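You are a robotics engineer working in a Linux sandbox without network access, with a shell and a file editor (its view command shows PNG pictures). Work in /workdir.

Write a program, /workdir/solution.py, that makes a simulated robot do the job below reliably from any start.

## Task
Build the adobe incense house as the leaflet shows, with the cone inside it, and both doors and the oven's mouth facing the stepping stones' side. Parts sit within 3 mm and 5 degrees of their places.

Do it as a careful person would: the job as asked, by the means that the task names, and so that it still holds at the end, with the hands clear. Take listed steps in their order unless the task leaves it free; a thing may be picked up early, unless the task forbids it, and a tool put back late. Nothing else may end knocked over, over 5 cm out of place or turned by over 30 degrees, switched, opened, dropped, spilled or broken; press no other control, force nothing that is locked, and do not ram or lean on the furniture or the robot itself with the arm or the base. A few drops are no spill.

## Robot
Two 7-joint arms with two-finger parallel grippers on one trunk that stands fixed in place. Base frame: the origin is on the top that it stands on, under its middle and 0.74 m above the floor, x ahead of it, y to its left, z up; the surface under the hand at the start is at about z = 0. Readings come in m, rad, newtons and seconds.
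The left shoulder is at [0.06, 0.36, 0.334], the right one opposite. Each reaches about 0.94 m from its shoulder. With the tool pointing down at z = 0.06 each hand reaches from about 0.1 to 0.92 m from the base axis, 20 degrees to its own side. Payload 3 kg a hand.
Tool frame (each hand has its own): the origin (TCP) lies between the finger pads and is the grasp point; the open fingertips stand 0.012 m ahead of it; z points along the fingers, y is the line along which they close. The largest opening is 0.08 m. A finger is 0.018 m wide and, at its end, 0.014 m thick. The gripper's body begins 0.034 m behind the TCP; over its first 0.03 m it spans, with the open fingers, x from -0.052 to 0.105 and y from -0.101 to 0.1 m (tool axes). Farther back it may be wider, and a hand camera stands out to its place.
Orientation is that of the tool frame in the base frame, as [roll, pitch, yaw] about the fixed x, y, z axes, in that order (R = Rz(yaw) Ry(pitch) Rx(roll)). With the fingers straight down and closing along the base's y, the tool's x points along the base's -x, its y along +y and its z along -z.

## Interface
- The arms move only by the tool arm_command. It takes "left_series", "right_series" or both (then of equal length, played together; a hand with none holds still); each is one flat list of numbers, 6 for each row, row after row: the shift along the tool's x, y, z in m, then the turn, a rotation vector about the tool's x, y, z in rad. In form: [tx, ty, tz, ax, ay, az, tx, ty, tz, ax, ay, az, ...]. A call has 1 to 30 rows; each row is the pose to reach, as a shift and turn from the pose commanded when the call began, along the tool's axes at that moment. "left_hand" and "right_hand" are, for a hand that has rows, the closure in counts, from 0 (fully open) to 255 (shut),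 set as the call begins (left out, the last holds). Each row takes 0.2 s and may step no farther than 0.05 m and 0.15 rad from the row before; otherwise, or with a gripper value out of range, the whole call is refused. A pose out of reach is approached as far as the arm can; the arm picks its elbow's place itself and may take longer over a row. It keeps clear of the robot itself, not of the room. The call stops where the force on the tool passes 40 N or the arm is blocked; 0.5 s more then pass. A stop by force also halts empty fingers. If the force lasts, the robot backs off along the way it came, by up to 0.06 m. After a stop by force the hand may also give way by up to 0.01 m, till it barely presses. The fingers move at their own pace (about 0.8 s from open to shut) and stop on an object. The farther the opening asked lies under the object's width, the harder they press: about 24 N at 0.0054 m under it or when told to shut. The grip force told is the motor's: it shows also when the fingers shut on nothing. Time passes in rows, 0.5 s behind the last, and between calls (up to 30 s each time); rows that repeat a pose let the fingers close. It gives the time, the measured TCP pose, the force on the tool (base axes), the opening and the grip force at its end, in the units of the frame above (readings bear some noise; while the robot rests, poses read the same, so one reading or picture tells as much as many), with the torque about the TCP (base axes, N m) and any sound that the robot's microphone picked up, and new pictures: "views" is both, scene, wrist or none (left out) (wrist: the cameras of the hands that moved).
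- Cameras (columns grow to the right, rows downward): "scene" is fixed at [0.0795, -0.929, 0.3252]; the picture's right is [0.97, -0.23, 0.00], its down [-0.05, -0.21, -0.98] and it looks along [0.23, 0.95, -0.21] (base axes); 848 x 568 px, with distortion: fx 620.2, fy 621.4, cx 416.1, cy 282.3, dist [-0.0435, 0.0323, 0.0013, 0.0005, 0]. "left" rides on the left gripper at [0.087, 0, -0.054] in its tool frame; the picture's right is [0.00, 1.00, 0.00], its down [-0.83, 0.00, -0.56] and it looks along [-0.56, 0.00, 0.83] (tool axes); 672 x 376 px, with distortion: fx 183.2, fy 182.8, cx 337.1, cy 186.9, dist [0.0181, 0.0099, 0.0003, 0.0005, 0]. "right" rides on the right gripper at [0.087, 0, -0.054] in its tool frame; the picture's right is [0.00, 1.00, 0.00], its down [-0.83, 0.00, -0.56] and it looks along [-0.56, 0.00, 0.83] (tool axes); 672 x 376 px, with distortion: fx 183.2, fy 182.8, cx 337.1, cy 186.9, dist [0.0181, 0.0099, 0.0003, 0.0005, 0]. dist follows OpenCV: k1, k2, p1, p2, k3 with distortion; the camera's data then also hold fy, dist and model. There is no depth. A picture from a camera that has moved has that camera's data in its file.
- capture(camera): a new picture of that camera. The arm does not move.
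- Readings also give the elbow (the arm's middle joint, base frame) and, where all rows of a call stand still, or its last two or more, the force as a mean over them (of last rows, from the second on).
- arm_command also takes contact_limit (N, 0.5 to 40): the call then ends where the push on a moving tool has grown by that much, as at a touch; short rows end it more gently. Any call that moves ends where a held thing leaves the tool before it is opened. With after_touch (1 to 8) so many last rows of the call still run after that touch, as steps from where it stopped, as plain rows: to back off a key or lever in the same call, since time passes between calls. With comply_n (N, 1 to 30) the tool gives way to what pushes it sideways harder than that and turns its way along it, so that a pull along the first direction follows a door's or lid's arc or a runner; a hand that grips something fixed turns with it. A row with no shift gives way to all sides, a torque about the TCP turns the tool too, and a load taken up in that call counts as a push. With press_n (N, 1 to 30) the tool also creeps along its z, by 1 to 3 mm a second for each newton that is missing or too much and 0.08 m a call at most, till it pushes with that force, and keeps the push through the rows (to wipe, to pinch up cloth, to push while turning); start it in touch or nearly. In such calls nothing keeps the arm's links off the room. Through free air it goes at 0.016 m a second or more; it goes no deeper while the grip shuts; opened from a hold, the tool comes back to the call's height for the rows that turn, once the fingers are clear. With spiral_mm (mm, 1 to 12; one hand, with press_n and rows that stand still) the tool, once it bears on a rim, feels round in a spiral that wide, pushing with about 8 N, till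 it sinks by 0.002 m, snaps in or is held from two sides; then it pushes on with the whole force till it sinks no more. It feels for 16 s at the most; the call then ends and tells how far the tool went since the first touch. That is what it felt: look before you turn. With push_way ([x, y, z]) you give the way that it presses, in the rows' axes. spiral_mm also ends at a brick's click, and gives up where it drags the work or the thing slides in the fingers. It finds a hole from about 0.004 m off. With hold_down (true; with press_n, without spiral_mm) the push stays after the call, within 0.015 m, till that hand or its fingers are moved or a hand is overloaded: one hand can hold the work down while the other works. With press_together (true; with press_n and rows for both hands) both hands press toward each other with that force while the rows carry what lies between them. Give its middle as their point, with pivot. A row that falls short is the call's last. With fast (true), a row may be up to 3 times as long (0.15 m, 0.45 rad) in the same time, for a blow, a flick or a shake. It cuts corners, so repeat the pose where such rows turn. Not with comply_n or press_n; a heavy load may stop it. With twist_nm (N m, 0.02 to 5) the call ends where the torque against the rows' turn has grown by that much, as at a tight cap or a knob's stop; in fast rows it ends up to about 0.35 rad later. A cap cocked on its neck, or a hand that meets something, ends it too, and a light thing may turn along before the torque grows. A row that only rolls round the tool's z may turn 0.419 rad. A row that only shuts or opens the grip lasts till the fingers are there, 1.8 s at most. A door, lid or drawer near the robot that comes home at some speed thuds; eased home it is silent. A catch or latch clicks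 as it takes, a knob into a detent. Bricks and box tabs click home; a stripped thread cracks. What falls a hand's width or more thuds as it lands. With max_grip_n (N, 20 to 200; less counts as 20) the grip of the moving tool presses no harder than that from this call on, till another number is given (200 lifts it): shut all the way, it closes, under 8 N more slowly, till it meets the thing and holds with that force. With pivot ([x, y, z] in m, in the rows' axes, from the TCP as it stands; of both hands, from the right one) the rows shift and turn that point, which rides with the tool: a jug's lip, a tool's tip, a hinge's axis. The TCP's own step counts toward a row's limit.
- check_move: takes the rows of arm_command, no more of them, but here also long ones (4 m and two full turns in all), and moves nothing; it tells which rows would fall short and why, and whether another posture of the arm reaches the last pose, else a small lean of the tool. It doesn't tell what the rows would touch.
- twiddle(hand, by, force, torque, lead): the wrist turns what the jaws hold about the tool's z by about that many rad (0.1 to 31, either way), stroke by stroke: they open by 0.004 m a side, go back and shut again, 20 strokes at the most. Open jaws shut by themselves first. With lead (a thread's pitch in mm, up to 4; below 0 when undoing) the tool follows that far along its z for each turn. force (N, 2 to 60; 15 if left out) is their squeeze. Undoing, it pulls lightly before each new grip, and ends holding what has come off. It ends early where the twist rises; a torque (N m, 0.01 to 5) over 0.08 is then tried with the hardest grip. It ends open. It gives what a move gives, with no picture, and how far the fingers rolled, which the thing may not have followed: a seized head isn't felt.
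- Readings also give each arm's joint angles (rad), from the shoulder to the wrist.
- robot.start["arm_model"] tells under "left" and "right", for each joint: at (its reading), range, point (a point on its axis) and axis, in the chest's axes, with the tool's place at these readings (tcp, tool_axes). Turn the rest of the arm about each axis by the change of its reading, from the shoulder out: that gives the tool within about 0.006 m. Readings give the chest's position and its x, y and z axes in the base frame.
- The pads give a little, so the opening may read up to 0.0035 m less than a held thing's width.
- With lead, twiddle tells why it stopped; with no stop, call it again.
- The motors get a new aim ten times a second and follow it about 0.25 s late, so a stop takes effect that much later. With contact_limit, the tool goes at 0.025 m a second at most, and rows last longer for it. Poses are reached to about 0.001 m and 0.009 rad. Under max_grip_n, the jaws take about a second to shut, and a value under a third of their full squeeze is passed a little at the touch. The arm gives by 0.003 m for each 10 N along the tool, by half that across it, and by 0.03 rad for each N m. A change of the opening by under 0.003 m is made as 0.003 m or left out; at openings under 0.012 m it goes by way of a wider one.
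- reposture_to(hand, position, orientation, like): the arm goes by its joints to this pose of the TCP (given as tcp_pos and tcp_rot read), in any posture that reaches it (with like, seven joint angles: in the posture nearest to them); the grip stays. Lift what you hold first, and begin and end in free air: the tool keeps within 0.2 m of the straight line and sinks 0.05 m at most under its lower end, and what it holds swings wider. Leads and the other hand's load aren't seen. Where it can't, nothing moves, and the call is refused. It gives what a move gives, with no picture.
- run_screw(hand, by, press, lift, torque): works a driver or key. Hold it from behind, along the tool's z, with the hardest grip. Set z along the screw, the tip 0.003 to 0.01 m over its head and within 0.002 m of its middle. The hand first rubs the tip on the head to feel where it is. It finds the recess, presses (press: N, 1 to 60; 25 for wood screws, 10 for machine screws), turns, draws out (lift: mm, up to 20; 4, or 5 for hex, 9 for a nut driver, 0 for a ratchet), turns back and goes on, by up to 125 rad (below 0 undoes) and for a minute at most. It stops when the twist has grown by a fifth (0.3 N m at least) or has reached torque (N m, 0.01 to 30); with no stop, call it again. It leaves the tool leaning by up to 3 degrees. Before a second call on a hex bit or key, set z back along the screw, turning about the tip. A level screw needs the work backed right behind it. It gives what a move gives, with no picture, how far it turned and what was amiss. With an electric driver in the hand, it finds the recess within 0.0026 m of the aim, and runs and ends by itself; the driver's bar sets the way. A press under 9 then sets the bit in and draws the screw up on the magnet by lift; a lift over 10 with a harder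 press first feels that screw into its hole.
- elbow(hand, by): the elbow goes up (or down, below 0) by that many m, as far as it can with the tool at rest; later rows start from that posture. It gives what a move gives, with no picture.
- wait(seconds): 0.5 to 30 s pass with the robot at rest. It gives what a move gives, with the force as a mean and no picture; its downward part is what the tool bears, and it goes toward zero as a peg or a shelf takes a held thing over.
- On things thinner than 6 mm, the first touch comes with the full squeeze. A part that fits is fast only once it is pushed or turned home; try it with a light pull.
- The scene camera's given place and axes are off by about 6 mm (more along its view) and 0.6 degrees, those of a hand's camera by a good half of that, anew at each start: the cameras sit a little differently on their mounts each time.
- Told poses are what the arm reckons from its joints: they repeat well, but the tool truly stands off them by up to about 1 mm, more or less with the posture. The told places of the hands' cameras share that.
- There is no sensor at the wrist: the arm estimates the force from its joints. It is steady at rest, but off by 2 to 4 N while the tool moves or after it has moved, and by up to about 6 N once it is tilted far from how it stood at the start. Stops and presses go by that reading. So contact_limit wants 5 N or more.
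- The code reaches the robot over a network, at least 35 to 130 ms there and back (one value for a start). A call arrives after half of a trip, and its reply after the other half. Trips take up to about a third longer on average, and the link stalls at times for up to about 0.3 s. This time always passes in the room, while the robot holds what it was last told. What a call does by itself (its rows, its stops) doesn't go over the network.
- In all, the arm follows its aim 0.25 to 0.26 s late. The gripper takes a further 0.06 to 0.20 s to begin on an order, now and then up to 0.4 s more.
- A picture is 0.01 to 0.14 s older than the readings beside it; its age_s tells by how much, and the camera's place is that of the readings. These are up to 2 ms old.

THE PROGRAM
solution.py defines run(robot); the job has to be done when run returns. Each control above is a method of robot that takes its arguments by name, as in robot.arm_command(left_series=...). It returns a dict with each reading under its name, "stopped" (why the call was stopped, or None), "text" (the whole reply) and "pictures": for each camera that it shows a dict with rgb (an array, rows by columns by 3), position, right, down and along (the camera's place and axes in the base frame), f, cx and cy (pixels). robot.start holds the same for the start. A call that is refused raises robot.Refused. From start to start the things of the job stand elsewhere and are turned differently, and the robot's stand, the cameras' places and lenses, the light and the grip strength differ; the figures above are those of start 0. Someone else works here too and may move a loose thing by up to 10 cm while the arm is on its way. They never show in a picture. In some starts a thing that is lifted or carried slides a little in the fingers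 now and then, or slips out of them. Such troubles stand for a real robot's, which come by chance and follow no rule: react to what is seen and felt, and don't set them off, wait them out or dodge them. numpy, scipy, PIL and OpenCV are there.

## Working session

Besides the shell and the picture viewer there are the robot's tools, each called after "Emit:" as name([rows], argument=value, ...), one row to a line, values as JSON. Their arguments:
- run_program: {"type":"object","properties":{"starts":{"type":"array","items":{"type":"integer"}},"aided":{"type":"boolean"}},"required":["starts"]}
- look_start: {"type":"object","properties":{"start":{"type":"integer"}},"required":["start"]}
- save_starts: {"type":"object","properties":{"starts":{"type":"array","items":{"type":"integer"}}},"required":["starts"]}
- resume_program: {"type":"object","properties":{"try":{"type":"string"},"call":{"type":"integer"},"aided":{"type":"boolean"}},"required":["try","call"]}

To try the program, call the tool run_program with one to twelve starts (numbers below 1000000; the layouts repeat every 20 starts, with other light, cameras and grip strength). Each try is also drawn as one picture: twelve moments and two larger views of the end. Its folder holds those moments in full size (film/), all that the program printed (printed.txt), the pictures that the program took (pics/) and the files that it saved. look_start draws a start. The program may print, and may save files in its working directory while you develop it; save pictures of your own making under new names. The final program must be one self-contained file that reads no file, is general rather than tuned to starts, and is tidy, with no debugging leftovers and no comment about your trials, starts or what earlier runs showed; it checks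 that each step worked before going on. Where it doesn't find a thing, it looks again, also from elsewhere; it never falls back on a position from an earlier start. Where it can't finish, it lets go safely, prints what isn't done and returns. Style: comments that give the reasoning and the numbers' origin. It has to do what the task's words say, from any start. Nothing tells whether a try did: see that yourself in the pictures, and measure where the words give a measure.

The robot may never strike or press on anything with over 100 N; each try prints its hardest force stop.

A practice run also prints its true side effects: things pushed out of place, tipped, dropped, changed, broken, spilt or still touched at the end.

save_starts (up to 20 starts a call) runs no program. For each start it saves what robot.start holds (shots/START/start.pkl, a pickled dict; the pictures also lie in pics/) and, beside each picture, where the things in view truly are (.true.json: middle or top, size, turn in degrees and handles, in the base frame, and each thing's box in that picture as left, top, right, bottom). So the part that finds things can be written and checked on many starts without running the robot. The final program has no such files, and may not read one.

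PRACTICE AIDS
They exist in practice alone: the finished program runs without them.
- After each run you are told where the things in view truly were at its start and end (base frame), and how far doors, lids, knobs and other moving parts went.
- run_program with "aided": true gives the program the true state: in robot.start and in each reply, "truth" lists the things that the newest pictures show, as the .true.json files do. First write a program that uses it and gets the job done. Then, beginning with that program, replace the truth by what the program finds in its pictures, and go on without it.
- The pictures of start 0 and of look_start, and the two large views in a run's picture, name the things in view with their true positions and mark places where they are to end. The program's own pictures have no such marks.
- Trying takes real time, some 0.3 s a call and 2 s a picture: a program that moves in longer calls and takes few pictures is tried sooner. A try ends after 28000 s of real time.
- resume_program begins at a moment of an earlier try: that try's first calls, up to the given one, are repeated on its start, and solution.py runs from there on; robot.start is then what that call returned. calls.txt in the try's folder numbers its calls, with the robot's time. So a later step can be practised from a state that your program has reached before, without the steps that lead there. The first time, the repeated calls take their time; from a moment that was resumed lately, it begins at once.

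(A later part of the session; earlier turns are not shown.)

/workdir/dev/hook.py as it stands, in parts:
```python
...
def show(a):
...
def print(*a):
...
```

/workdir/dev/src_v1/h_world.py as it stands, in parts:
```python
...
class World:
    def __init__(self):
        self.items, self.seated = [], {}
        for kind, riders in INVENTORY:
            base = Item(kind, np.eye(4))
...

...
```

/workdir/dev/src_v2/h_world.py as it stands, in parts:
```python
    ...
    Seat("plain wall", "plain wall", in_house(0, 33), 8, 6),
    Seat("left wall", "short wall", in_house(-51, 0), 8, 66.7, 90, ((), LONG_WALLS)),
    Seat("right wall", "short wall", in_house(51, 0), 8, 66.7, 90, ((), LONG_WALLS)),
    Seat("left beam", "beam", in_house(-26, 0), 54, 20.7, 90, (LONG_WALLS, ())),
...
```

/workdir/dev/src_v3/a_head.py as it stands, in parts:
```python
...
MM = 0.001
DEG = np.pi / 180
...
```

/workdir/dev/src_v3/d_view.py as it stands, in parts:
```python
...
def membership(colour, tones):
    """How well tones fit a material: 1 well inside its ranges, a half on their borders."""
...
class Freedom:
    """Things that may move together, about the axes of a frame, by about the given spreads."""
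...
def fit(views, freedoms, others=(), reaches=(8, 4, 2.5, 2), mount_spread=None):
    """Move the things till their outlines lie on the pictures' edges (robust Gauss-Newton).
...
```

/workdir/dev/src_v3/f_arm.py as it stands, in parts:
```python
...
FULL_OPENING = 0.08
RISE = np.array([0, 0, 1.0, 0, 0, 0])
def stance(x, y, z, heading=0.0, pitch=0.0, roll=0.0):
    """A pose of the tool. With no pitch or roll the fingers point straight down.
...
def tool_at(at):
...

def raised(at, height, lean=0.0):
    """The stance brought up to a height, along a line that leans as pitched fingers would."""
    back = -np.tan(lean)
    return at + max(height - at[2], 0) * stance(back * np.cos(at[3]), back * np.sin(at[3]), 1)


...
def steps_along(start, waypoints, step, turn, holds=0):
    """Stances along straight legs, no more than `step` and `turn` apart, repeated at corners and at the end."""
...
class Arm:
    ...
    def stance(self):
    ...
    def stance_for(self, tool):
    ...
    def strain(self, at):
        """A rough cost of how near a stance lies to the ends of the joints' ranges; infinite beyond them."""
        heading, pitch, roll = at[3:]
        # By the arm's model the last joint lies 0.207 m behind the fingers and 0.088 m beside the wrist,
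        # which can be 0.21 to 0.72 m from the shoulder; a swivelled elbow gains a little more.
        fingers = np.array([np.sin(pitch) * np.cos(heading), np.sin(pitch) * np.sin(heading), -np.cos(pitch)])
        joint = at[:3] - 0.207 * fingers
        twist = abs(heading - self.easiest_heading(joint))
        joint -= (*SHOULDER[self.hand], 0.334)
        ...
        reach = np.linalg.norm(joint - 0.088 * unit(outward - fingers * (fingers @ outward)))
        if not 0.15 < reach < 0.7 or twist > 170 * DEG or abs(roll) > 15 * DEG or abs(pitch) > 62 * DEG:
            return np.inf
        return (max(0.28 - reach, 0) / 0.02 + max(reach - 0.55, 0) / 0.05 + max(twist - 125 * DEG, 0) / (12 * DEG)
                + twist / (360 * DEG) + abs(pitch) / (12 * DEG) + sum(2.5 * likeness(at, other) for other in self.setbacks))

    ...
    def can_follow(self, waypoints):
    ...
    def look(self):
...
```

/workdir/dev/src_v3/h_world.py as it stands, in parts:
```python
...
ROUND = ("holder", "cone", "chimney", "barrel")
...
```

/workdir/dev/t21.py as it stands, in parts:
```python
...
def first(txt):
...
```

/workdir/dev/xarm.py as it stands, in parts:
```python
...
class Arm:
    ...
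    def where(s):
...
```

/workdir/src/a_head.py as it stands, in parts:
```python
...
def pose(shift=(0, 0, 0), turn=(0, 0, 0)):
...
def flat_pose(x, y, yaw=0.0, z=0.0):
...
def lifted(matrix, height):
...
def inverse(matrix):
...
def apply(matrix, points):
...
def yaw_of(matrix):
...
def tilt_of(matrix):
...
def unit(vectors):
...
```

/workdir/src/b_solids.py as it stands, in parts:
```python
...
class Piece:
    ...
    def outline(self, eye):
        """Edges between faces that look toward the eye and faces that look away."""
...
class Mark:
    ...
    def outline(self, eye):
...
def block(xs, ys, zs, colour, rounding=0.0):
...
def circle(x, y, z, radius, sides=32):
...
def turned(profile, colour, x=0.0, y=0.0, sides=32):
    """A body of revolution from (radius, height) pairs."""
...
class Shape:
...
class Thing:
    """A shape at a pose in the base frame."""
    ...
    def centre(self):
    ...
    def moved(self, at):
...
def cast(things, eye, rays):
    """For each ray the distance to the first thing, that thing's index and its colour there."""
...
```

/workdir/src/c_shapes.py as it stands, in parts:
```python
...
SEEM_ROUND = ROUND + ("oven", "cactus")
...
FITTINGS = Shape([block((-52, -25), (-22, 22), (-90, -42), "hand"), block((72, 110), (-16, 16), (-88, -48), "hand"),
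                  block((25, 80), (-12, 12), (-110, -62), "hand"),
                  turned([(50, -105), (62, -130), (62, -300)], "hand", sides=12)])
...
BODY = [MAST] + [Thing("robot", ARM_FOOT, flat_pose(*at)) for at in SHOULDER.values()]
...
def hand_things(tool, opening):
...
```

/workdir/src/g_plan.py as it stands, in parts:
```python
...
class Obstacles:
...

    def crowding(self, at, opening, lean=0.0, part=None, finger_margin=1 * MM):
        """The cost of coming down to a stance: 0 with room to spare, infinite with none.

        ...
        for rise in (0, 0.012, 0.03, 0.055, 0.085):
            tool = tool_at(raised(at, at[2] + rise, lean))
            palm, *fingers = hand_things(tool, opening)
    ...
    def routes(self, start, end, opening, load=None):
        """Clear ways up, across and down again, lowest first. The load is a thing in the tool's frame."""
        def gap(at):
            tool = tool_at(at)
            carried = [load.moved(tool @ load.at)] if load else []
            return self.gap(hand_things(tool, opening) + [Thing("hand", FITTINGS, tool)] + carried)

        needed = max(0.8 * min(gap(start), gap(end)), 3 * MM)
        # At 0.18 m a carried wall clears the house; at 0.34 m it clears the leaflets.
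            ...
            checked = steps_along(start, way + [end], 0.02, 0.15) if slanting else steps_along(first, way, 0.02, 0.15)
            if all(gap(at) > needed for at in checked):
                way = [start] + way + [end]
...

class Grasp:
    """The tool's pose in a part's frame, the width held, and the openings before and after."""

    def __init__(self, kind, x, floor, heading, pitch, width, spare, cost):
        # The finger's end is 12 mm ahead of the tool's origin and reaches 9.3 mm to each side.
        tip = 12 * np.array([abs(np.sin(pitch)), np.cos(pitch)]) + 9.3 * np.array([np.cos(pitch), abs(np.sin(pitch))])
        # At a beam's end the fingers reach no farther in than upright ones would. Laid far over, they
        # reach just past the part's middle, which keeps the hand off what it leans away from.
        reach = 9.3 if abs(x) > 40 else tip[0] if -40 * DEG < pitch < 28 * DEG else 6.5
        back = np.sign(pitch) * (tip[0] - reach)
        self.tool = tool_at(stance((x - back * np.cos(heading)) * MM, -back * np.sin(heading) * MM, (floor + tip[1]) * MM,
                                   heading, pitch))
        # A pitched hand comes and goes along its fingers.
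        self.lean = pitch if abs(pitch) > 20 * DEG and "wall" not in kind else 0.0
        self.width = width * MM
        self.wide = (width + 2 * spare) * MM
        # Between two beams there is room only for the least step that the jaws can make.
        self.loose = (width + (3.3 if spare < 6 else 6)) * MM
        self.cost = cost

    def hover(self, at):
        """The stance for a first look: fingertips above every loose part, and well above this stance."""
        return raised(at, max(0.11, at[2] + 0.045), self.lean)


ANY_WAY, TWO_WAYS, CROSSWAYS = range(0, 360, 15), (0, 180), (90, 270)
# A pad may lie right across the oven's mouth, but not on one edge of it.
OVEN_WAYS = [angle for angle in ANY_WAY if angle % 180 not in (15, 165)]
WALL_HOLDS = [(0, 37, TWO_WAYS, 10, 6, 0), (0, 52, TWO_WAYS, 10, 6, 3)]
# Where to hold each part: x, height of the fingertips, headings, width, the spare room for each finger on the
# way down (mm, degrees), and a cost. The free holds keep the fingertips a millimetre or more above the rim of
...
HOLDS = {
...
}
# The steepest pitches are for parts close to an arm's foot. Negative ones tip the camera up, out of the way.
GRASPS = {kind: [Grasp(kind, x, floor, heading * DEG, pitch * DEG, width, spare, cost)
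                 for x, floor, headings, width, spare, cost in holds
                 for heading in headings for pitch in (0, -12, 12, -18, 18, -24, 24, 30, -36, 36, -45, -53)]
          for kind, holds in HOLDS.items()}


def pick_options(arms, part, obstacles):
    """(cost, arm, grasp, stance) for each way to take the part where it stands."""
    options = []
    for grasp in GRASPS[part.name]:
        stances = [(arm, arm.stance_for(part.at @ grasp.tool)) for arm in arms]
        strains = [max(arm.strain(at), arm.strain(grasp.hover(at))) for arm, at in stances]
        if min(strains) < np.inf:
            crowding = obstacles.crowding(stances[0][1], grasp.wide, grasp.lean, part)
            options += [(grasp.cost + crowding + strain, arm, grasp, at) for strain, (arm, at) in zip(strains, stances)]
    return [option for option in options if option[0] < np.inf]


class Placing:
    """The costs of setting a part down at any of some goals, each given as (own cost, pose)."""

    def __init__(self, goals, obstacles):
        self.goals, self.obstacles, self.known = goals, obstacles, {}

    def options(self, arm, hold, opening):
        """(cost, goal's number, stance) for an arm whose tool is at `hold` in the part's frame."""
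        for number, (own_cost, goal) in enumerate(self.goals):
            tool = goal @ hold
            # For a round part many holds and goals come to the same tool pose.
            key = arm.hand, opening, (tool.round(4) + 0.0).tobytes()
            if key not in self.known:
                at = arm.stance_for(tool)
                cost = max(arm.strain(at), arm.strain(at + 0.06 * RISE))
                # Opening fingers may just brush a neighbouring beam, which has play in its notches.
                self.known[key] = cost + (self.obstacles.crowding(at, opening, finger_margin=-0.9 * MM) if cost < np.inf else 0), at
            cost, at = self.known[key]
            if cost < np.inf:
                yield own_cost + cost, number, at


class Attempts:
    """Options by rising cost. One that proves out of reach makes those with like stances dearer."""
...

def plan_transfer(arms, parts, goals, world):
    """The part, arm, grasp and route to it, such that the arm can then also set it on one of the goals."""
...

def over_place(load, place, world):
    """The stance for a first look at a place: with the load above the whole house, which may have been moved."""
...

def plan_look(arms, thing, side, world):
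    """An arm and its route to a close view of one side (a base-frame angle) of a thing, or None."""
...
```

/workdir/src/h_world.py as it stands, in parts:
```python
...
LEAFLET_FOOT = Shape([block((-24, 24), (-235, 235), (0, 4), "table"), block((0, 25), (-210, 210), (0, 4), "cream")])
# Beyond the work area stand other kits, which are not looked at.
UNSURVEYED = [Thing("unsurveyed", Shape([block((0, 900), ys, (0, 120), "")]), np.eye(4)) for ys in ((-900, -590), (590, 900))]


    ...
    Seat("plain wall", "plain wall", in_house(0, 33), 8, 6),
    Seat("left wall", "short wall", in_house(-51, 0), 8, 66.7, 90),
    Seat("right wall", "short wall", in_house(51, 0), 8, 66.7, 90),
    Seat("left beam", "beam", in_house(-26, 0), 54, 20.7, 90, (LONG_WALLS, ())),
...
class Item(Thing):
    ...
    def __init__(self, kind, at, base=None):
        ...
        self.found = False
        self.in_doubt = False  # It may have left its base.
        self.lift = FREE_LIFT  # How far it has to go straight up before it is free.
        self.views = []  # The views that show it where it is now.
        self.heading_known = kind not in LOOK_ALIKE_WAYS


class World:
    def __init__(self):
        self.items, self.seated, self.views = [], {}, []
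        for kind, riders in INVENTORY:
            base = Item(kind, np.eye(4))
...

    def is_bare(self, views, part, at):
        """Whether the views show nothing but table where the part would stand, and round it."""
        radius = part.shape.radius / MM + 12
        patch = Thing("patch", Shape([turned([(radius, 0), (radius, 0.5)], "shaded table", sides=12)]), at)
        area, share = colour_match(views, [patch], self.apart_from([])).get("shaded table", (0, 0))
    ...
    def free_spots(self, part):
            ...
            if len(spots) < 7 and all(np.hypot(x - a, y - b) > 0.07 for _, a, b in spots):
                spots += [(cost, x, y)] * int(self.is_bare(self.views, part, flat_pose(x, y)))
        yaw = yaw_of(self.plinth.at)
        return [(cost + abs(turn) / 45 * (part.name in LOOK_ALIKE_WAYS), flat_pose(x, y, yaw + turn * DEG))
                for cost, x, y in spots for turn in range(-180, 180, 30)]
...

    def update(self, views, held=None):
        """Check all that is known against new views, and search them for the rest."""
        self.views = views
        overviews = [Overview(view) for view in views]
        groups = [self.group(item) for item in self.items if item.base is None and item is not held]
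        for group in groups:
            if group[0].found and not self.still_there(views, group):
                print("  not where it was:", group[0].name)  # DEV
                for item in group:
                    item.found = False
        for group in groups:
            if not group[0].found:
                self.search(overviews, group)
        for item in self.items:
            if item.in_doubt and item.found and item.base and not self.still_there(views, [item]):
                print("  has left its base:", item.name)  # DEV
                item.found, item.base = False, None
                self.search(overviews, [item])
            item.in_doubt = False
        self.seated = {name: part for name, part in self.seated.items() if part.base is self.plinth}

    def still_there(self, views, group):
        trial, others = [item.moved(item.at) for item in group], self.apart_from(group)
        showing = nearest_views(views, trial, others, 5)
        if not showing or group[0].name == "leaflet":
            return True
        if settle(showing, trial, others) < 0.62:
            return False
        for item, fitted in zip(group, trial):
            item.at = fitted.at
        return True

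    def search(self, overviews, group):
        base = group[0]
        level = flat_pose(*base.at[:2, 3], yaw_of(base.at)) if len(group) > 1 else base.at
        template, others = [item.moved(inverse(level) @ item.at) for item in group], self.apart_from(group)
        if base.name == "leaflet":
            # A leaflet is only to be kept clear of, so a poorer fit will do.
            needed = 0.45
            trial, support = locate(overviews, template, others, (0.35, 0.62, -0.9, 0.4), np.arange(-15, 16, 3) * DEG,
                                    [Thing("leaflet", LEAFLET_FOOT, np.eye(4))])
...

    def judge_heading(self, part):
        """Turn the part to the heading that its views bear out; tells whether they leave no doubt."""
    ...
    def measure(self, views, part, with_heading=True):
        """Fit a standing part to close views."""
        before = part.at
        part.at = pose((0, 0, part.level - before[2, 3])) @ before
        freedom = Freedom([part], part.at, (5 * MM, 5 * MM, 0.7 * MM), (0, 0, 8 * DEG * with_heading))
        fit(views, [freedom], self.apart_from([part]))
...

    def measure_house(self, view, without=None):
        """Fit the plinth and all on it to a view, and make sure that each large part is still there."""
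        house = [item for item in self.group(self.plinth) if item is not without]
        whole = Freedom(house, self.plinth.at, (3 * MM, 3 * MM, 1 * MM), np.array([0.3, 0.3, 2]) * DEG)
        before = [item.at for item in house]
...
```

```bash
cd /workdir && python3 - <<'EOF'
import re
def sub(f,a,b,n=1):
    s=open(f).read(); assert s.count(a)>=1,(f,a); assert n!=1 or s.count(a)==1,(f,a,s.count(a)); open(f,'w').write(s.replace(a,b))
f='src/f_arm.py'
sub(f,'''def raised(at, height, lean=0.0):
    """The stance brought up to a height, along a line that leans as pitched fingers would."""
    back = -np.tan(lean)
    return at + max(height - at[2], 0) * stance(back * np.cos(at[3]), back * np.sin(at[3]), 1)
''','''def fingers_of(at):
    """The way that the fingers point."""
    (sin_h, sin_p, sin_r), (cos_h, cos_p, cos_r) = np.sin(at[3:]), np.cos(at[3:])
    return np.array([sin_p * cos_r * cos_h - sin_r * sin_h, sin_p * cos_r * sin_h + sin_r * cos_h, -cos_p * cos_r])


def raised(at, height, along_fingers=False):
    """The stance brought up to a height: straight up, or back along the fingers."""
    way = fingers_of(at) if along_fingers else Z
    return at + max(height - at[2], 0) * stance(*way / way[2])
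''')
sub(f,'''        fingers = np.array([np.sin(pitch) * np.cos(heading), np.sin(pitch) * np.sin(heading), -np.cos(pitch)])
''','''        fingers = fingers_of(at)
        slant = np.arccos(-fingers[2])
''')
sub(f,'''        heading, pitch, roll = at[3:]
        # By''','''        # By''')
sub(f,"twist = abs(heading - self","twist = abs(at[3] - self")
sub(f,"or abs(roll) > 15 * DEG or abs(pitch) > 62 * DEG:","or slant > 62 * DEG:")
sub(f,"abs(pitch) / (12 * DEG) + sum","slant / (12 * DEG) + sum")

f='src/g_plan.py'
s=open(f).read()
head=s[:s.index('class Grasp:')]
head=head.replace('''    def crowding(self, at, opening, lean=0.0, part=None, finger_margin=1 * MM):''','''    def hand_gap(self, at, opening, load=None):
        """The clearance of a whole hand, and of its load (a thing in the tool's frame)."""
        tool = tool_at(at)
        carried = [load.moved(tool @ load.at)] if load else []
        return self.gap(hand_things(tool, opening) + [Thing("hand", FITTINGS, tool)] + carried)

    def crowding(self, at, opening, along_fingers=False, part=None, finger_margin=1 * MM):''').replace('raised(at, at[2] + rise, lean)','raised(at, at[2] + rise, along_fingers)')
head=head.replace('''lowest first. The load is a thing in the tool's frame."""
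        def gap(at):
            tool = tool_at(at)
            carried = [load.moved(tool @ load.at)] if load else []
            return self.gap(hand_things(tool, opening) + [Thing("hand", FITTINGS, tool)] + carried)

        needed = max(0.8 * min(gap(start), gap(end)), 3 * MM)''','''lowest first."""
        needed = max(0.8 * min(self.hand_gap(at, opening, load) for at in (start, end)), 3 * MM)''').replace('all(gap(at) > needed for at in checked)','all(self.hand_gap(at, opening, load) > needed for at in checked)')
holds=s[s.index('ANY_WAY, TWO_WAYS'):s.index('# The steepest pitches')]
attempts=s[s.index('class Attempts:'):s.index('def plan_transfer')]
over=s[s.index('def over_place'):s.index('def plan_look')]
new=head+'''class Grasp:
    """The tool's pose in a part's frame, the width held, and the openings before and after."""

    def __init__(self, tool, width, wide, loose, cost, along_fingers, exact=False, turning=False):
        self.tool, self.cost = tool, cost
        self.width, self.wide, self.loose = width * MM, wide * MM, loose * MM
        self.along_fingers = along_fingers  # The way that the hand comes and goes; otherwise straight down and up.
        self.exact = exact  # It keeps the part well enough in place to set it into a seat.
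        self.turning = turning  # It serves to turn a fallen part over.

    def hover(self, at):
        """The stance for a first look: fingertips above every loose part, and well above this stance."""
        return raised(at, max(0.11, at[2] + 0.045), self.along_fingers)


def upright_grasp(kind, x, floor, heading, pitch, width, spare, cost):
    # The finger's end is 12 mm ahead of the tool's origin and reaches 9.3 mm to each side.
    tip = 12 * np.array([abs(np.sin(pitch)), np.cos(pitch)]) + 9.3 * np.array([np.cos(pitch), abs(np.sin(pitch))])
    # At a beam's end the fingers reach no farther in than upright ones would. Laid far over, they reach just
    # past the part's middle, which keeps the hand off what it leans away from; a round part may creep out then.
    laid_over = not -40 * DEG < pitch < 28 * DEG
    reach = 9.3 if abs(x) > 40 else 6.5 if laid_over else tip[0]
    back = np.sign(pitch) * (tip[0] - reach)
    tool = tool_at(stance((x - back * np.cos(heading)) * MM, -back * np.sin(heading) * MM, (floor + tip[1]) * MM, heading, pitch))
    # Between two beams there is room only for the least step that the jaws can make.
    return Grasp(tool, width, width + 2 * spare, width + (3.3 if spare < 6 else 6), cost,
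                 abs(pitch) > 20 * DEG and "wall" not in kind, exact=not (laid_over and kind in SEEM_ROUND))


'''+holds+'''# The steepest pitches are for parts close to an arm's foot. Negative ones tip the camera up, out of the way.
GRASPS = {kind: [upright_grasp(kind, x, floor, heading * DEG, pitch * DEG, width, spare, cost)
                 for x, floor, headings, width, spare, cost in holds
                 for heading in headings for pitch in (0, -12, 12, -18, 18, -24, 24, 30, -36, 36, -45, -53)]
          for kind, holds in HOLDS.items()}

RADIAL = list(circle(0, 0, 0, 1, 24)[:-1])
LONG_WALL_PINCHES = [([Z], 60.7, (-46, 46), 0, 36.4), ([Z], 66.7, (-13, 13), 0, 33.4),
                     ([Y], 10, (-46, -13, 13, 46), 0, (16, 36, 57))]
# Where a fallen part can be pinched: closing lines, width, and the x, y and z of points between the pads (mm).
PINCHES = {
    "holder": [(RADIAL[:12], 32.2, 0, 0, (5, 8, 11)), ([Z], 15.8, (-12, 12), 0, 8)],
    "cone": [(RADIAL[:12], 14.6, 0, 0, (7, 11, 14.5))],
    "door wall": LONG_WALL_PINCHES,
    "plain wall": LONG_WALL_PINCHES,
    "short wall": [([X], 54, 0, 0, (16, 36, 57)), ([Z], 66.7, 0, 0, 33.4), ([Y], 10, (-17, 0, 17), 0, (16, 36, 57))],
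    "beam": [([Y, Z], 10, (-45, -25, 0, 25, 45), 0, 5)],
    "roof": [([Y], 54, (-37, 0, 37), 0, 3.3), ([Z], 6.6, (-38, 5, 38), (-20, 20), 3.3), ([X, Y], 18, -18, 0, 15)],
    "room": [([X], 42, 0, (-9, 0, 9), (8, 16, 24)), ([Y], 36, (-12, 0, 12), 0, (8, 16, 24)),
             ([Z], 32.5, (-14, 14), (-10, 10), 16.3)],
    "chimney": [(RADIAL[:12], 22.2, 0, 0, (7, 12, 17))],
    "oven": [(RADIAL[:12], 41.8, 0, 0, (8, 13, 17))],
    "cactus": [([X], 33, 0, 0, 46), ([Y], 13, 0, 0, (42, 58)), (RADIAL[:12], 25.8, 0, 0, 12), (RADIAL[3:10], 13, 0, 0, 62)],
}
# Where such a point may lie on the pad (the tool's x and z in mm), and a cost: near its corner it may work loose.
PAD_SPOTS = [(0, 3, 0), (0, 8, 0.5), (5, 7.5, 1.5), (-5, 7.5, 1.5), (6.5, 9.3, 3), (-6.5, 9.3, 3)]
LONG_WALL_RESTS = [([Z], 0, 0), ([X, -X], 1, 0), ([Y, -Y], 2, 20)]
# How a part can rest: which of its axes may point up, how many quarter turns that is from upright, and
# the tilt (degrees) from which it settles so, at about half of its tipping angle. The roof cannot stand
# on edge, so it is leaned over and let down.
RESTS = {
    "holder": [([Z], 0, 30), (RADIAL, 1, 12), ([-Z], 2, 30)],
    "cone": [([Z], 0, 18), (RADIAL, 1, 18)],
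    "door wall": LONG_WALL_RESTS,
    "plain wall": LONG_WALL_RESTS,
    "short wall": [([Z], 0, 0), ([X, -X], 1, 0), ([Y, -Y], 1, 20)],
    "beam": [([Y, -Y, Z, -Z], 0, 10)],
    "roof": [([Z], 0, 75), ([-Z], 2, 20)],
    "room": [([Z], 0, 20), ([X, -X, Y, -Y], 1, 20), ([-Z], 2, 20)],
    "chimney": [([Z], 0, 18), (RADIAL, 1, 20), ([-Z], 2, 18)],
    "oven": [([Z], 0, 25), (RADIAL, 1, 10)],
    "cactus": [([Z], 0, 12), ([Y, -Y], 1, 20)],
}


def releases(part, hold, opening):
    """The two best (cost, pose over the origin) in which a part can be let go on a table, with the tool at `hold`."""
    found = []
    for ups, turns_left, slack in RESTS[part.name]:
        for down in -np.array(ups) @ hold[:3, :3]:
            resting = np.arctan2(down[0], down[2])
            for share in (0, 0.5, 0.75, 1) if slack else [0]:
                pitch = np.sign(resting) * max(abs(resting) - share * slack * DEG, 0)
                if abs(down[1]) < 0.1 and abs(pitch) < 60 * DEG:
                    load = part.moved(tool_at(stance(0, 0, 0, 0, pitch)) @ inverse(hold))
                    at = stance(0.5, 0, -load.points[:, 2].min(), 0, pitch)
                    cost = 8 * turns_left + 3 * share + OPEN_TABLE.crowding(at, opening, True, finger_margin=0.5 * MM) / 2
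                    found.append((cost, pose((*-load.centre[:2], at[2])) @ load.at))
    return sorted((option for option in found if option[0] < np.inf), key=lambda option: option[0])[:2]


def turning_grasps(part):
    """Grasps for a part that lies anyhow, with the hand swung about each closing line that is level enough."""
    for lines, width, *places in PINCHES[part.name]:
        lines = np.array(lines) @ part.at[:3, :3].T
        lines = lines[np.abs(lines[:, 2]) < min(np.abs(lines[:, 2]).min() + 0.1, 0.8)]
        points = apply(part.at, np.array(list(itertools.product(*map(np.atleast_1d, places)))) * MM)
        for line, swing in itertools.product(np.vstack([lines, -lines]), (0, -15, 15, -27, 27, -36, 36, -45, 45, -50, -55)):
            tool = tool_at(stance(0, 0, 0, np.arctan2(-line[0], line[1]), 0, np.arcsin(line[2]))) @ pose(turn=Y * swing * DEG)
            for point, (x, z, cost) in itertools.product(points, PAD_SPOTS):
                tool[:3, 3] = point - tool[:3, :3] @ (x * MM, 0, z * MM)
                # Far from its middle a part hangs heavily on the pads' friction.
                yield Grasp(inverse(part.at) @ tool, width, min(width + 14, 80), min(width + 12, 80),
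                            cost + np.linalg.norm(point - part.centre) / (30 * MM), True, turning=True)


def pick_options(arms, part, obstacles):
    """(cost, arm, grasp, stance) for each way to take the part where it stands."""
    options = []
    for grasp in GRASPS[part.name] if part.upright else turning_grasps(part):
        stances = [(arm, arm.stance_for(part.at @ grasp.tool)) for arm in arms]
        strains = [max(arm.strain(at), arm.strain(grasp.hover(at))) for arm, at in stances]
        if min(strains) < np.inf:
            cost = grasp.cost + obstacles.crowding(stances[0][1], grasp.wide, grasp.along_fingers, part)
            if grasp.turning and cost < np.inf:
                cost += min((release[0] for release in releases(part, grasp.tool, grasp.loose)), default=np.inf)
            options += [(cost + strain, arm, grasp, at) for strain, (arm, at) in zip(strains, stances)]
    return [option for option in options if option[0] < np.inf]


class Placing:
    """The costs of setting a part down at any of some goals, each given as (own cost, pose)."""

    def __init__(self, goals, obstacles):
        self.goals, self.obstacles, self.known = goals, obstacles, {}

    def options(self, arm, part, grasp, hold):
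        """(cost, the part's pose, stance) for an arm whose tool is at `hold` in the part's frame."""
        attitudes = releases(part, hold, grasp.loose) if grasp.turning else [(0, np.eye(4))]
        for (own_cost, goal), (release_cost, attitude) in itertools.product(self.goals, attitudes):
            tool = goal @ attitude @ hold
            # For a round part many holds and goals come to the same tool pose.
            key = arm.hand, grasp.loose, (tool.round(4) + 0.0).tobytes()
            if key not in self.known:
                at = arm.stance_for(tool)
                cost = max(arm.strain(at), arm.strain(raised(at, at[2] + 0.06, grasp.turning)))
                if cost < np.inf:
                    # Opening fingers may just brush a neighbouring beam, which has play in its notches.
                    cost += self.obstacles.crowding(at, grasp.loose, grasp.turning, finger_margin=-0.9 * MM)
                self.known[key] = cost, at
            cost, at = self.known[key]
            if cost < np.inf:
                yield own_cost + release_cost + cost, goal @ attitude, at


'''+attempts+'''def plan_transfer(arms, parts, goals, world, exact=False):
    """The part, arm, grasp and route to it, such that the arm can then also set it on one of the goals."""
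    placing = Placing(goals, Obstacles(world.apart_from(parts if len(parts) == 1 else [])))
    obstacles = {part: Obstacles(world.apart_from([part])) for part in parts}
    picks = [(*option, part) for part in parts for option in pick_options(arms, part, obstacles[part]) if option[2].exact >= exact]
    # Where there are many goals, one of the cheapest holds will suit one of them.
    options = [(cost + more + abs(place[3] - pick[3]) / np.pi, part, arm, grasp, pick, place)
               for cost, arm, grasp, pick, part in sorted(picks, key=lambda option: option[0])[:6000 // max(len(goals), 1)]
               for more, _, place in placing.options(arm, part, grasp, grasp.tool)]
    if not options:
        return None
    costs, _, users, _, picks, places = zip(*options)
    attempts, approaches = Attempts(costs, 70), {}
    for number in attempts:
        cost, part, arm, grasp, pick, place = options[number]
        load, lift = part.moved(inverse(grasp.tool)), pick + part.lift * RISE
        top = grasp.lifted_clear(lift, load)
        if (part, arm, grasp) not in approaches:
            way = next(obstacles[part].routes(arm.stance, grasp.hover(pick), grasp.wide), None)
            leaving = [load.moved(tool_at(at) @ load.at) for at in steps_along(lift, [top], 8 * MM, 1)]
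            # A fallen part may rub along what it has been leaning on.
            clear = way and obstacles[part].gap(leaving) > (-3 if grasp.turning else 1) * MM
            approaches[part, arm, grasp] = way if clear and arm.can_follow(way + [pick, lift, top]) else None
        way = approaches[part, arm, grasp]
        if not way:
            attempts.shun(users, picks)
            continue
        onward = next(obstacles[part].routes(top, over_place(load, place, world), grasp.width, load), None)
        if onward and arm.can_follow(way + onward + [place]):
            print("  plan", part.name, arm.hand, f"cost {cost:.1f}", show(pick), show(place), len(way), len(onward), f"{onward[-2][2]:.2f}")  # DEV
            return part, arm, grasp, way
        attempts.shun(users, places, hopeless=False)
    return None


'''+over+'''def plan_look(arms, point, side, eyes, floor, world, hiding=()):
    """An arm and its route to a view of a point from one side (a base-frame angle), or None.

    The camera may stand at any of the eyes (degrees off that side, distance, height), with the tool above the floor."""
    obstacles = Obstacles(world.apart_from([]))
    hiding = list(hiding) + BODY + [thing for thing in world.apart_from([]) if thing.name == "leaflet"]
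    options = []
    for arm, (off, distance, height), pitch in itertools.product(arms, eyes, (0, 20, -20)):
        angle = side + off * DEG
        eye = np.r_[point[:2] + distance * np.array([np.cos(angle), np.sin(angle)]), height]
        tool = tool_at(stance(0, 0, 0, angle + np.pi, pitch * DEG))
        tool[:3, 3] = eye - (tool @ arm.mount.told)[:3, 3]
        at = arm.stance_for(tool)
        cost = max(arm.strain(at), arm.strain(raised(at, 0.11))) + abs(off) / 15 + np.hypot(distance, height) / 0.02
        if cost < np.inf and at[2] > floor and cast(hiding, eye, unit(point - eye)[None])[0][0] > np.linalg.norm(point - eye):
            options.append((cost + 2 * obstacles.crowding(at, FULL_OPENING, finger_margin=3.9 * MM), arm, at))
    attempts = Attempts([option[0] for option in options], 15)
    for number in attempts:
        cost, arm, at = options[number]
        way = next(obstacles.routes(arm.stance, raised(at, 0.11), FULL_OPENING), None)
        if way and arm.can_follow(way + [at]):
            print("  look plan", arm.hand, f"cost {cost:.1f}", show(at))  # DEV
            return arm, way + [at]
        attempts.shun(*list(zip(*options))[1:])
    return None
'''
new=new.replace('''        return raised(at, max(0.11, at[2] + 0.045), self.along_fingers)
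''','''        return raised(at, max(0.11, at[2] + 0.045), self.along_fingers)

    def lifted_clear(self, at, load):
        """The stance in which the lift ends. A fallen part goes straight up, out of whatever it lies among."""
        if self.turning:
            return at + (0.085 - load.moved(tool_at(at) @ load.at).points[:, 2].min()).clip(0.03) * RISE
        return self.hover(at)
''').replace('''class Grasp:
''','''OPEN_TABLE = Obstacles([])


class Grasp:
''')
open(f,'w').write(new)
EOF
```

```text
(no output)
```

```bash
cd /workdir && cat >> src/e_find.py <<'EOF'



def borne_out(views, thing, others):
    """How many points of the thing's outline the views show, and the share of them that lie on an edge."""
    freedom = Freedom([thing.moved(thing.at)], thing.at, (0, 0, 0), (0, 0, 0))
    fit(views, [freedom], others, (2.5,))
    return freedom.seen, freedom.support


def rough_poses(overviews, part, others, point, count=4):
    """The likeliest poses of a part that may lie any way up within 0.15 m of a point.

    A crowd of random poses climbs toward those in which the part's inside has its colour and the air beside it has not."""
    cell, random, shape = 3 * MM, np.random.default_rng(0), part.shape
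    xs, ys, zs = point[0] + np.arange(-50, 51) * cell, point[1] + np.arange(-50, 51) * cell, np.arange(-1, 45) * cell
    covers = [overview.cover(others) for overview in overviews]
    maps = [np.float32(np.max([membership(piece.colour, overview.tones) for piece in shape.pieces], 0)) for overview in overviews]
    inside, beside = np.stack([level_scores(overviews, level_weights(overviews, covers, xs, ys, z), maps, xs, ys, z) for z in zs], 1)
    inside[0], beside[0] = -1, 0.7
    if inside.max() < 0.5:
        return []
    probes = random.uniform(shape.low - 9 * MM, shape.high + 9 * MM, (4000, 3))
    away = shape.distance(probes)
    probes = [probes[chosen][:100] - shape.centre for chosen in (away < 0, (away > 2 * MM) & (away < 8 * MM))]
    corner = np.array([xs[0], ys[0], zs[0]])

    def score(centres, turns):
        means = [ndimage.map_coordinates(volume.T, ((turns.as_matrix() @ own.T + (centres - corner)[..., None]) / cell)
                                         .transpose(1, 0, 2), order=1, mode="nearest").mean(1)
                 for volume, own in zip((inside, beside), probes)]
        return np.maximum(means[0], 0) ** 2 * means[1]

    chances = np.maximum(inside.T, 0).ravel().astype(float) ** 6
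    centres = corner + cell * np.transpose(np.unravel_index(random.choice(len(chances), 2400, p=chances / chances.sum()), inside.T.shape))
    turns = Rotation.random(len(centres), random)
    scores = score(centres, turns)
    for step in np.geomspace(1, 0.05, 70):
        trial = centres + random.normal(0, step * shape.radius / 5, centres.shape)
        trial_turns = Rotation.from_rotvec(random.normal(0, step * 0.4, centres.shape)) * turns
        scores = np.c_[scores, score(trial, trial_turns)]
        better, kept = scores.argmax(1)[:, None] > 0, np.argsort(-scores.max(1))[:int(len(scores) * 0.955)]
        centres, scores = np.where(better, trial, centres)[kept], scores.max(1)[kept]
        turns = Rotation.from_quat(np.where(better, trial_turns.as_quat(), turns.as_quat())[kept])
    found = []
    for centre, turn, own_score in zip(centres, turns.as_rotvec(), scores):
        trial = part.moved(pose(centre, turn) @ pose(-shape.centre))
        body = apply(trial.at, probes[0] + shape.centre)
        if own_score > 0.6 * scores[0] and all(np.mean(shape.distance(apply(inverse(other.at), body)) < 0) < 0.7 for other in found):
            found.append(trial)
    return found[:count]
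EOF
python3 - <<'EOF'
def sub(f,a,b,n=1):
    s=open(f).read(); assert s.count(a)>=1,(f,a); assert n!=1 or s.count(a)==1,(f,a,s.count(a)); open(f,'w').write(s.replace(a,b))
f='/workdir/src/h_world.py'
sub(f,'''# Beyond the work area stand other kits, which are not looked at.
UNSURVEYED = [Thing("unsurveyed", Shape([block((0, 900), ys, (0, 120), "")]), np.eye(4)) for ys in ((-900, -590), (590, 900))]
''','''# Beyond the work area stand other kits, which are not looked at, with their leaflets at the back.
UNSURVEYED = [Thing("unsurveyed", Shape([block((0, 900), ys, (0, 120), ""), block((450, 900), ys, (0, 265), "")]), np.eye(4))
              for ys in ((-900, -590), (590, 900))]
''')
sub(f,'''    Seat("left wall", "short wall", in_house(-51, 0), 8, 66.7, 90),
    Seat("right wall", "short wall", in_house(51, 0), 8, 66.7, 90),''','''    Seat("left wall", "short wall", in_house(-51, 0), 8, 66.7, 90, ((), LONG_WALLS)),
    Seat("right wall", "short wall", in_house(51, 0), 8, 66.7, 90, ((), LONG_WALLS)),''')
sub(f,'''        self.in_doubt = False  # It may have left its base.
''','''        self.in_doubt = False  # It may have left its place or fallen over, and needs a close look.
''')
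sub(f,'''        self.heading_known = kind not in LOOK_ALIKE_WAYS

''','''        self.heading_known = kind not in LOOK_ALIKE_WAYS

    @property
    def upright(self):
        return tilt_of(self.at) < 6 * DEG

''')
sub(f,'''    def is_bare(self, views, part, at):
        """Whether the views show nothing but table where the part would stand, and round it."""
        radius = part.shape.radius / MM + 12
        patch = Thing("patch", Shape([turned([(radius, 0), (radius, 0.5)], "shaded table", sides=12)]), at)''','''    def is_bare(self, views, part, point):
        """Whether the views show nothing but table where the part would stand, and round it."""
        radius = part.shape.radius / MM + 12
        patch = Thing("patch", Shape([turned([(radius, 0), (radius, 0.5)], "shaded table", sides=12)]), flat_pose(*point[:2]))''')
sub(f,"self.is_bare(self.views, part, flat_pose(x, y))","self.is_bare(self.views, part, (x, y))")
sub(f,'''        return [(cost + abs(turn) / 45 * (part.name in LOOK_ALIKE_WAYS), flat''','''        return [(cost + abs(turn) / 45 * (part.upright and part.name in LOOK_ALIKE_WAYS), flat''')
s=open(f).read()
a=s.index('    def update(self'); b=s.index('    def judge_heading')
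s=s[:a]+'''    def update(self, views, held=None):
        """Check all that is known against a survey's views, and search them for the rest."""
        self.views, self.overviews = views, [Overview(view) for view in views]
        groups = [self.group(item) for item in self.items if item.base is None and item is not held]
        moved = [group for group in groups if group[0].found and not self.still_there(views, group)]
        for group in moved:
            print("  not where it was:", group[0].name)  # DEV
            group[0].in_doubt = group[0].name in HOLDS
            for item in group:
                item.found = False
        for group in groups:
            if not group[0].found:
                self.search(group)
        for group in moved:
            # A base that is found nowhere else has lost some of what it carried, or lies under it.
            for item in group:
                item.found |= group[0].name not in HOLDS
        for part in self.items:
            if part.found and part.base and not self.shown(views, part):
                print("  has left its base:", part.name)  # DEV
                part.in_doubt = True

    def still_there(self, views, group):
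        trial, others = [item.moved(item.at) for item in group], self.apart_from(group)
        showing = nearest_views(views, trial, others, 5)
        if not showing or group[0].name == "leaflet":
            return True
        if settle(showing, trial, others) < 0.62:
            return False
        for item, fitted in zip(group, trial):
            item.at = fitted.at
        return True

    def shown(self, views, part):
        """Whether the views leave the part's pose unrefuted. Chance edges bear out up to half of an outline."""
        others = self.apart_from([part])
        seen, support = borne_out(nearest_views(views, [part], others, 5), part, others)
        print(f"     shown {part.name} {seen:.0f} {support:.2f}")  # DEV
        return seen < 50 or support > 0.6

    def search(self, group):
        base = group[0]
        level = flat_pose(*base.at[:2, 3], yaw_of(base.at)) if len(group) > 1 else base.at
        template = [item.moved(inverse(level) @ item.at) for item in group]
        others = [thing for thing in self.apart_from(group) if thing not in UNSURVEYED]
        if base.name == "leaflet":
            # A leaflet is only to be kept clear of, so a poorer fit will do.
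            needed = 0.45
            trial, support = locate(self.overviews, template, others, (0.35, 0.62, -0.9, 0.4), np.arange(-15, 16, 3) * DEG,
                                    [Thing("leaflet", LEAFLET_FOOT, np.eye(4))])
        else:
            needed = 0.66
            turns = [0] if base.name in ROUND + ("oven",) else np.arange(0, 360, 10) * DEG
            trial, support = locate(self.overviews, template, others, WORK_AREA, turns)
        print("  search", base.name, f"{support:.2f}", show(trial[0].at) if trial else None)  # DEV
        if support < needed:
            return
        for item, fitted in zip(group, trial):
            item.at, item.found, item.views = fitted.at, True, list(self.views)
            item.heading_known = item.name not in LOOK_ALIKE_WAYS or item in self.seated.values()
        base.level, base.lift = 0.0, FREE_LIFT

'''+s[b:]
s=s.replace("self.items, self.seated, self.views = [], {}, []","self.items, self.seated = [], {}\n        self.views, self.overviews = [], []  # Of the latest survey.")
s=s.replace('''        part.at = pose((0, 0, part.level - before[2, 3])) @ before
        freedom = Freedom([part], part.at, (5''','''        part.at = lifted(before, part.level - before[2, 3])
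        freedom = Freedom([part], pose(part.centre), (5''').replace('"""Fit a standing part to close views."""','"""Fit a resting part to close views."""')
s=s.replace('''    def measure_house(self, view, without=None):
        """Fit the plinth and all on it to a view, and make sure that each large part is still there."""
        house = [item for item in self.group(self.plinth) if item is not without]
''','''    def measure_house(self, view, without=()):
        """Fit the plinth and all on it to a view, and make sure that each large part is still there."""
        house = [item for item in self.group(self.plinth) if item not in without]
''')
open(f,'w').write(s)
EOF
cat dev/slide.py; sed -n 1,60p runs/020_start53/log.txt | cut -c1-200
```

```text
# true pose of a held thing in the tool frame, whenever it changes
exec(open('/workdir/dev/dl.py').read())
for d in sys.argv[1:]:
  for f in sorted(glob.glob(f'/workdir/runs/{d}/calls.pkl')):
    C=pickle.load(open(f,'rb')); ref={}; n=0
    for i,c in enumerate(C):
        r=c[3]
        if 'truth' not in r or 'left_tcp_pos' not in r or c[0]=='capture': continue
        T=r['truth'] if isinstance(r['truth'],list) else r['truth']['things']
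        for h in SIDE:
            if r[h+'_grip_force']<5: ref.pop(h,None); continue
            tool=tool_pose(r,h)
            if h not in ref:
                t=min(T,key=lambda t:np.linalg.norm(np.array(t['centre'])-tool[:3,3])) if T else None
                if t and np.linalg.norm(np.array(t['centre'])-tool[:3,3])<0.06: ref[h]=(t['name'],apply(inverse(tool),t['centre']),t['tilt'],tool); n+=1
                continue
            m=[t for t in T if t['name']==ref[h][0]]
            if not m: continue
            t=min(m,key=lambda t:np.linalg.norm(np.array(t['centre'])-tool[:3,3])); p=apply(inverse(tool),t['centre'])
            if np.linalg.norm(p-ref[h][1])>0.0022 or abs(t['tilt']-ref[h][2])>2.5:
                print(f.split('/')[-2],'call',i+1,'line',c[1],c[0],h,t['name'],'moved',(p-ref[h][1])*1000,'tilt',ref[h][2],t['tilt'],'tool z',round(tool[2,3],3),'open',r[h+'_grip_width'],str(r.get('stopped'))[:60]); ref[h]=(t['name'],p,t['tilt'],tool)
    print(f.split('/')[-2],n,'grips')
     posture right [0.485, -0.257, -1.166, 2.098, -0.257, 1.157, -1.787]
     posture left [0.485, -0.257, -1.166, 2.1, -0.258, 1.157, -1.785]
  calibrated left 1.00 [-0.5 0.5 5.3 0.3 -0.1 0.0]
     posture left [0.485, -0.257, -1.168, 2.1, -0.257, 1.157, -1.782]
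  calibrated right 1.00 [-0.9 2.1 -2.3 -0.1 0.1 -0.1]
     posture right [0.476, -0.257, -1.159, 2.101, -0.258, 1.152, -1.784]
  search leaflet 0.88 [527.8 -75.6 0.3 0.0 0.0 -0.0]
  search leaflet 0.23 [378.8 -298.8 -0.2 0.0 -0.0 -14.7]
  search plinth 1.00 [279.7 -84.4 0.1 0.0 0.0 -91.1]
  search rack 0.91 [433.5 97.8 0.3 -0.0 -0.0 -90.3]
  search board 0.92 [278.4 -268.0 0.8 0.0 0.0 0.8]
  search barrel 0.86 [435.0 -469.8 -0.1 -0.0 -0.0 1.1]
  search roof 0.87 [445.3 -399.3 0.4 -0.0 0.0 177.0]
  search room 0.72 [478.6 -38.2 0.4 0.0 -0.0 -105.7]
  search cactus 0.97 [483.1 -310.5 0.2 -0.0 -0.0 74.4]
  search oven 0.93 [432.0 -167.6 0.6 -0.0 0.0 -0.1]
  search holder 1.00 [371.3 265.4 0.4 -0.0 -0.0 0.6]
  search chimney 0.93 [115.6 39.2 0.3 0.0 0.0 -0.5]
  search cone 0.95 [314.5 198.1 0.2 -0.0 -0.0 0.5]
== incense holder 130.5
  plan holder right cost 3.2 [371.3 265.4 20.9 120.6 -0.0 -0.0] [294.4 -48.7 27.6 118.9 0.0 -0.0] 8 5 0.18
     measure holder #18 | holder 53 1.00 [-0.3 0.6 -0.2 0.0 0.0 0.0]
     feel [0.4 -0.4 0.6 0.1 0.0 0.1] False [-0.4, -0.7, 2.2] 0.052
     measure holder #19 | holder 134 0.99 [-0.2 0.4 0.1 -0.0 -0.0 0.0]
     trim [-0.2 -0.2 0.1 0.1 0.0 0.1]
   grip holder 0.0297 43.7 [0.6, -0.9, 1.5]
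     held 0.98 [-0.7 -0.0 1.0 -0.1 -0.3 0.0]
     track #21 64 1.00 px 0.0 0.3 [-0.4 0.0 0.1 -0.1 0.3 0.0] 
     house #21 | plinth 413 1.00 [-0.1 0.0 0.3 -0.1 -0.1 -0.0]
     feel [0.1 0.2 -0.0 0.1 0.0 -0.1] False [-0.1, -0.4, 1.0] 0.0297
     track #22 65 0.97 px 0.1 0.0 [-0.0 -0.0 -0.0 -0.1 0.2 0.0] 
     house #22 | plinth 424 0.94 [0.2 0.0 0.0 -0.1 0.0 0.0]
     trim [0.0 0.4 0.1 0.1 -0.0 -0.2]
      call 95 arm_command stopped in row 13 (right hand): the force on the tool changed by as much as was asked; the commanded pose now lies on the row's line, as far along as the tool got []
     feel [-0.4 0.5 1.8 -0.4 0.0 0.5] True [1.2, 0.0, 1.9] 0.0297
   lowered incense holder: 0.3 mm left (0, 0) 0.0
     house #23 | plinth 439 1.00 [0.4 0.1 -0.1 0.1 -0.1 0.0]
     seated #23 | holder 49 0.98 [0.7 -1.2 -0.1 -0.3 -0.1 -0.0]
   seated incense holder: 0.5 mm 0.2 deg [0.5 0.2 0.1 -0.0 -0.2 89.6]
     posture right [0.473, -0.248, -1.155, 2.098, -0.248, 1.155, -1.794]
== incense cone 215.2
  plan cone right cost 1.3 [314.5 198.1 22.2 105.5 -0.0 -0.0] [294.6 -49.5 37.1 103.9 -0.1 0.1] 8 4 0.18
     measure cone #24 | cone 21 1.00 [-0.1 0.4 -0.0 0.0 -0.0 0.0]
     feel [-0.2 0.6 -0.1 0.3 -0.0 0.1] False [1.0, -0.9, 1.4] 0.0348
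     measure cone #25 | cone 64 1.00 [-0.3 0.5 0.1 0.0 -0.0 0.0]
     trim [0.1 0.1 0.0 0.3 -0.0 0.0]
   grip cone 0.0135 43.8 [1.0, -0.8, 1.3]
     held 1.00 [-0.3 0.0 -0.1 -0.0 -1.0 -0.0]
     track #27 22 1.00 px 0.7 0.6 [-0.5 -0.0 0.1 0.0 -0.9 -0.0] 
     house #27 | plinth 416 1.00 [-0.2 -0.1 -0.1 0.0 0.0 -0.0]
     guides  | holder 44 1.00 [0.0 -0.0 -0.0 -0.0 -0.0 0.0]
     feel [0.2 -0.1 -0.7 0.1 -0.1 -0.1] False [1.1, -1.0, 1.4] 0.0135
     track #28 23 0.96 px 0.3 0.2 [-0.3 0.0 0.1 -0.0 -0.7 -0.0] 
     house #28 | plinth 412 0.97 [-0.2 -0.0 0.2 -0.1 -0.0 0.0]
     guides  | holder 23 0.65 [0.1 -0.0 -0.0 0.0 0.0 0.0]
     trim [0.4 0.2 -0.6 0.1 0.2 0.2]
     feel [-0.5 0.5 1.1 0.1 -0.1 -0.1] False [-0.8, -2.3, 4.7] 0.0135
   lowered incense cone: -0.4 mm left (0, 0) 0.0
     house #29 | plinth 419 1.00 [0.1 0.1 -0.1 0.1 -0.0 0.0]
     seated #29 | cone 19 0.95 [-0.0 -0.7 -0.0 0.0 0.2 0.0]
```

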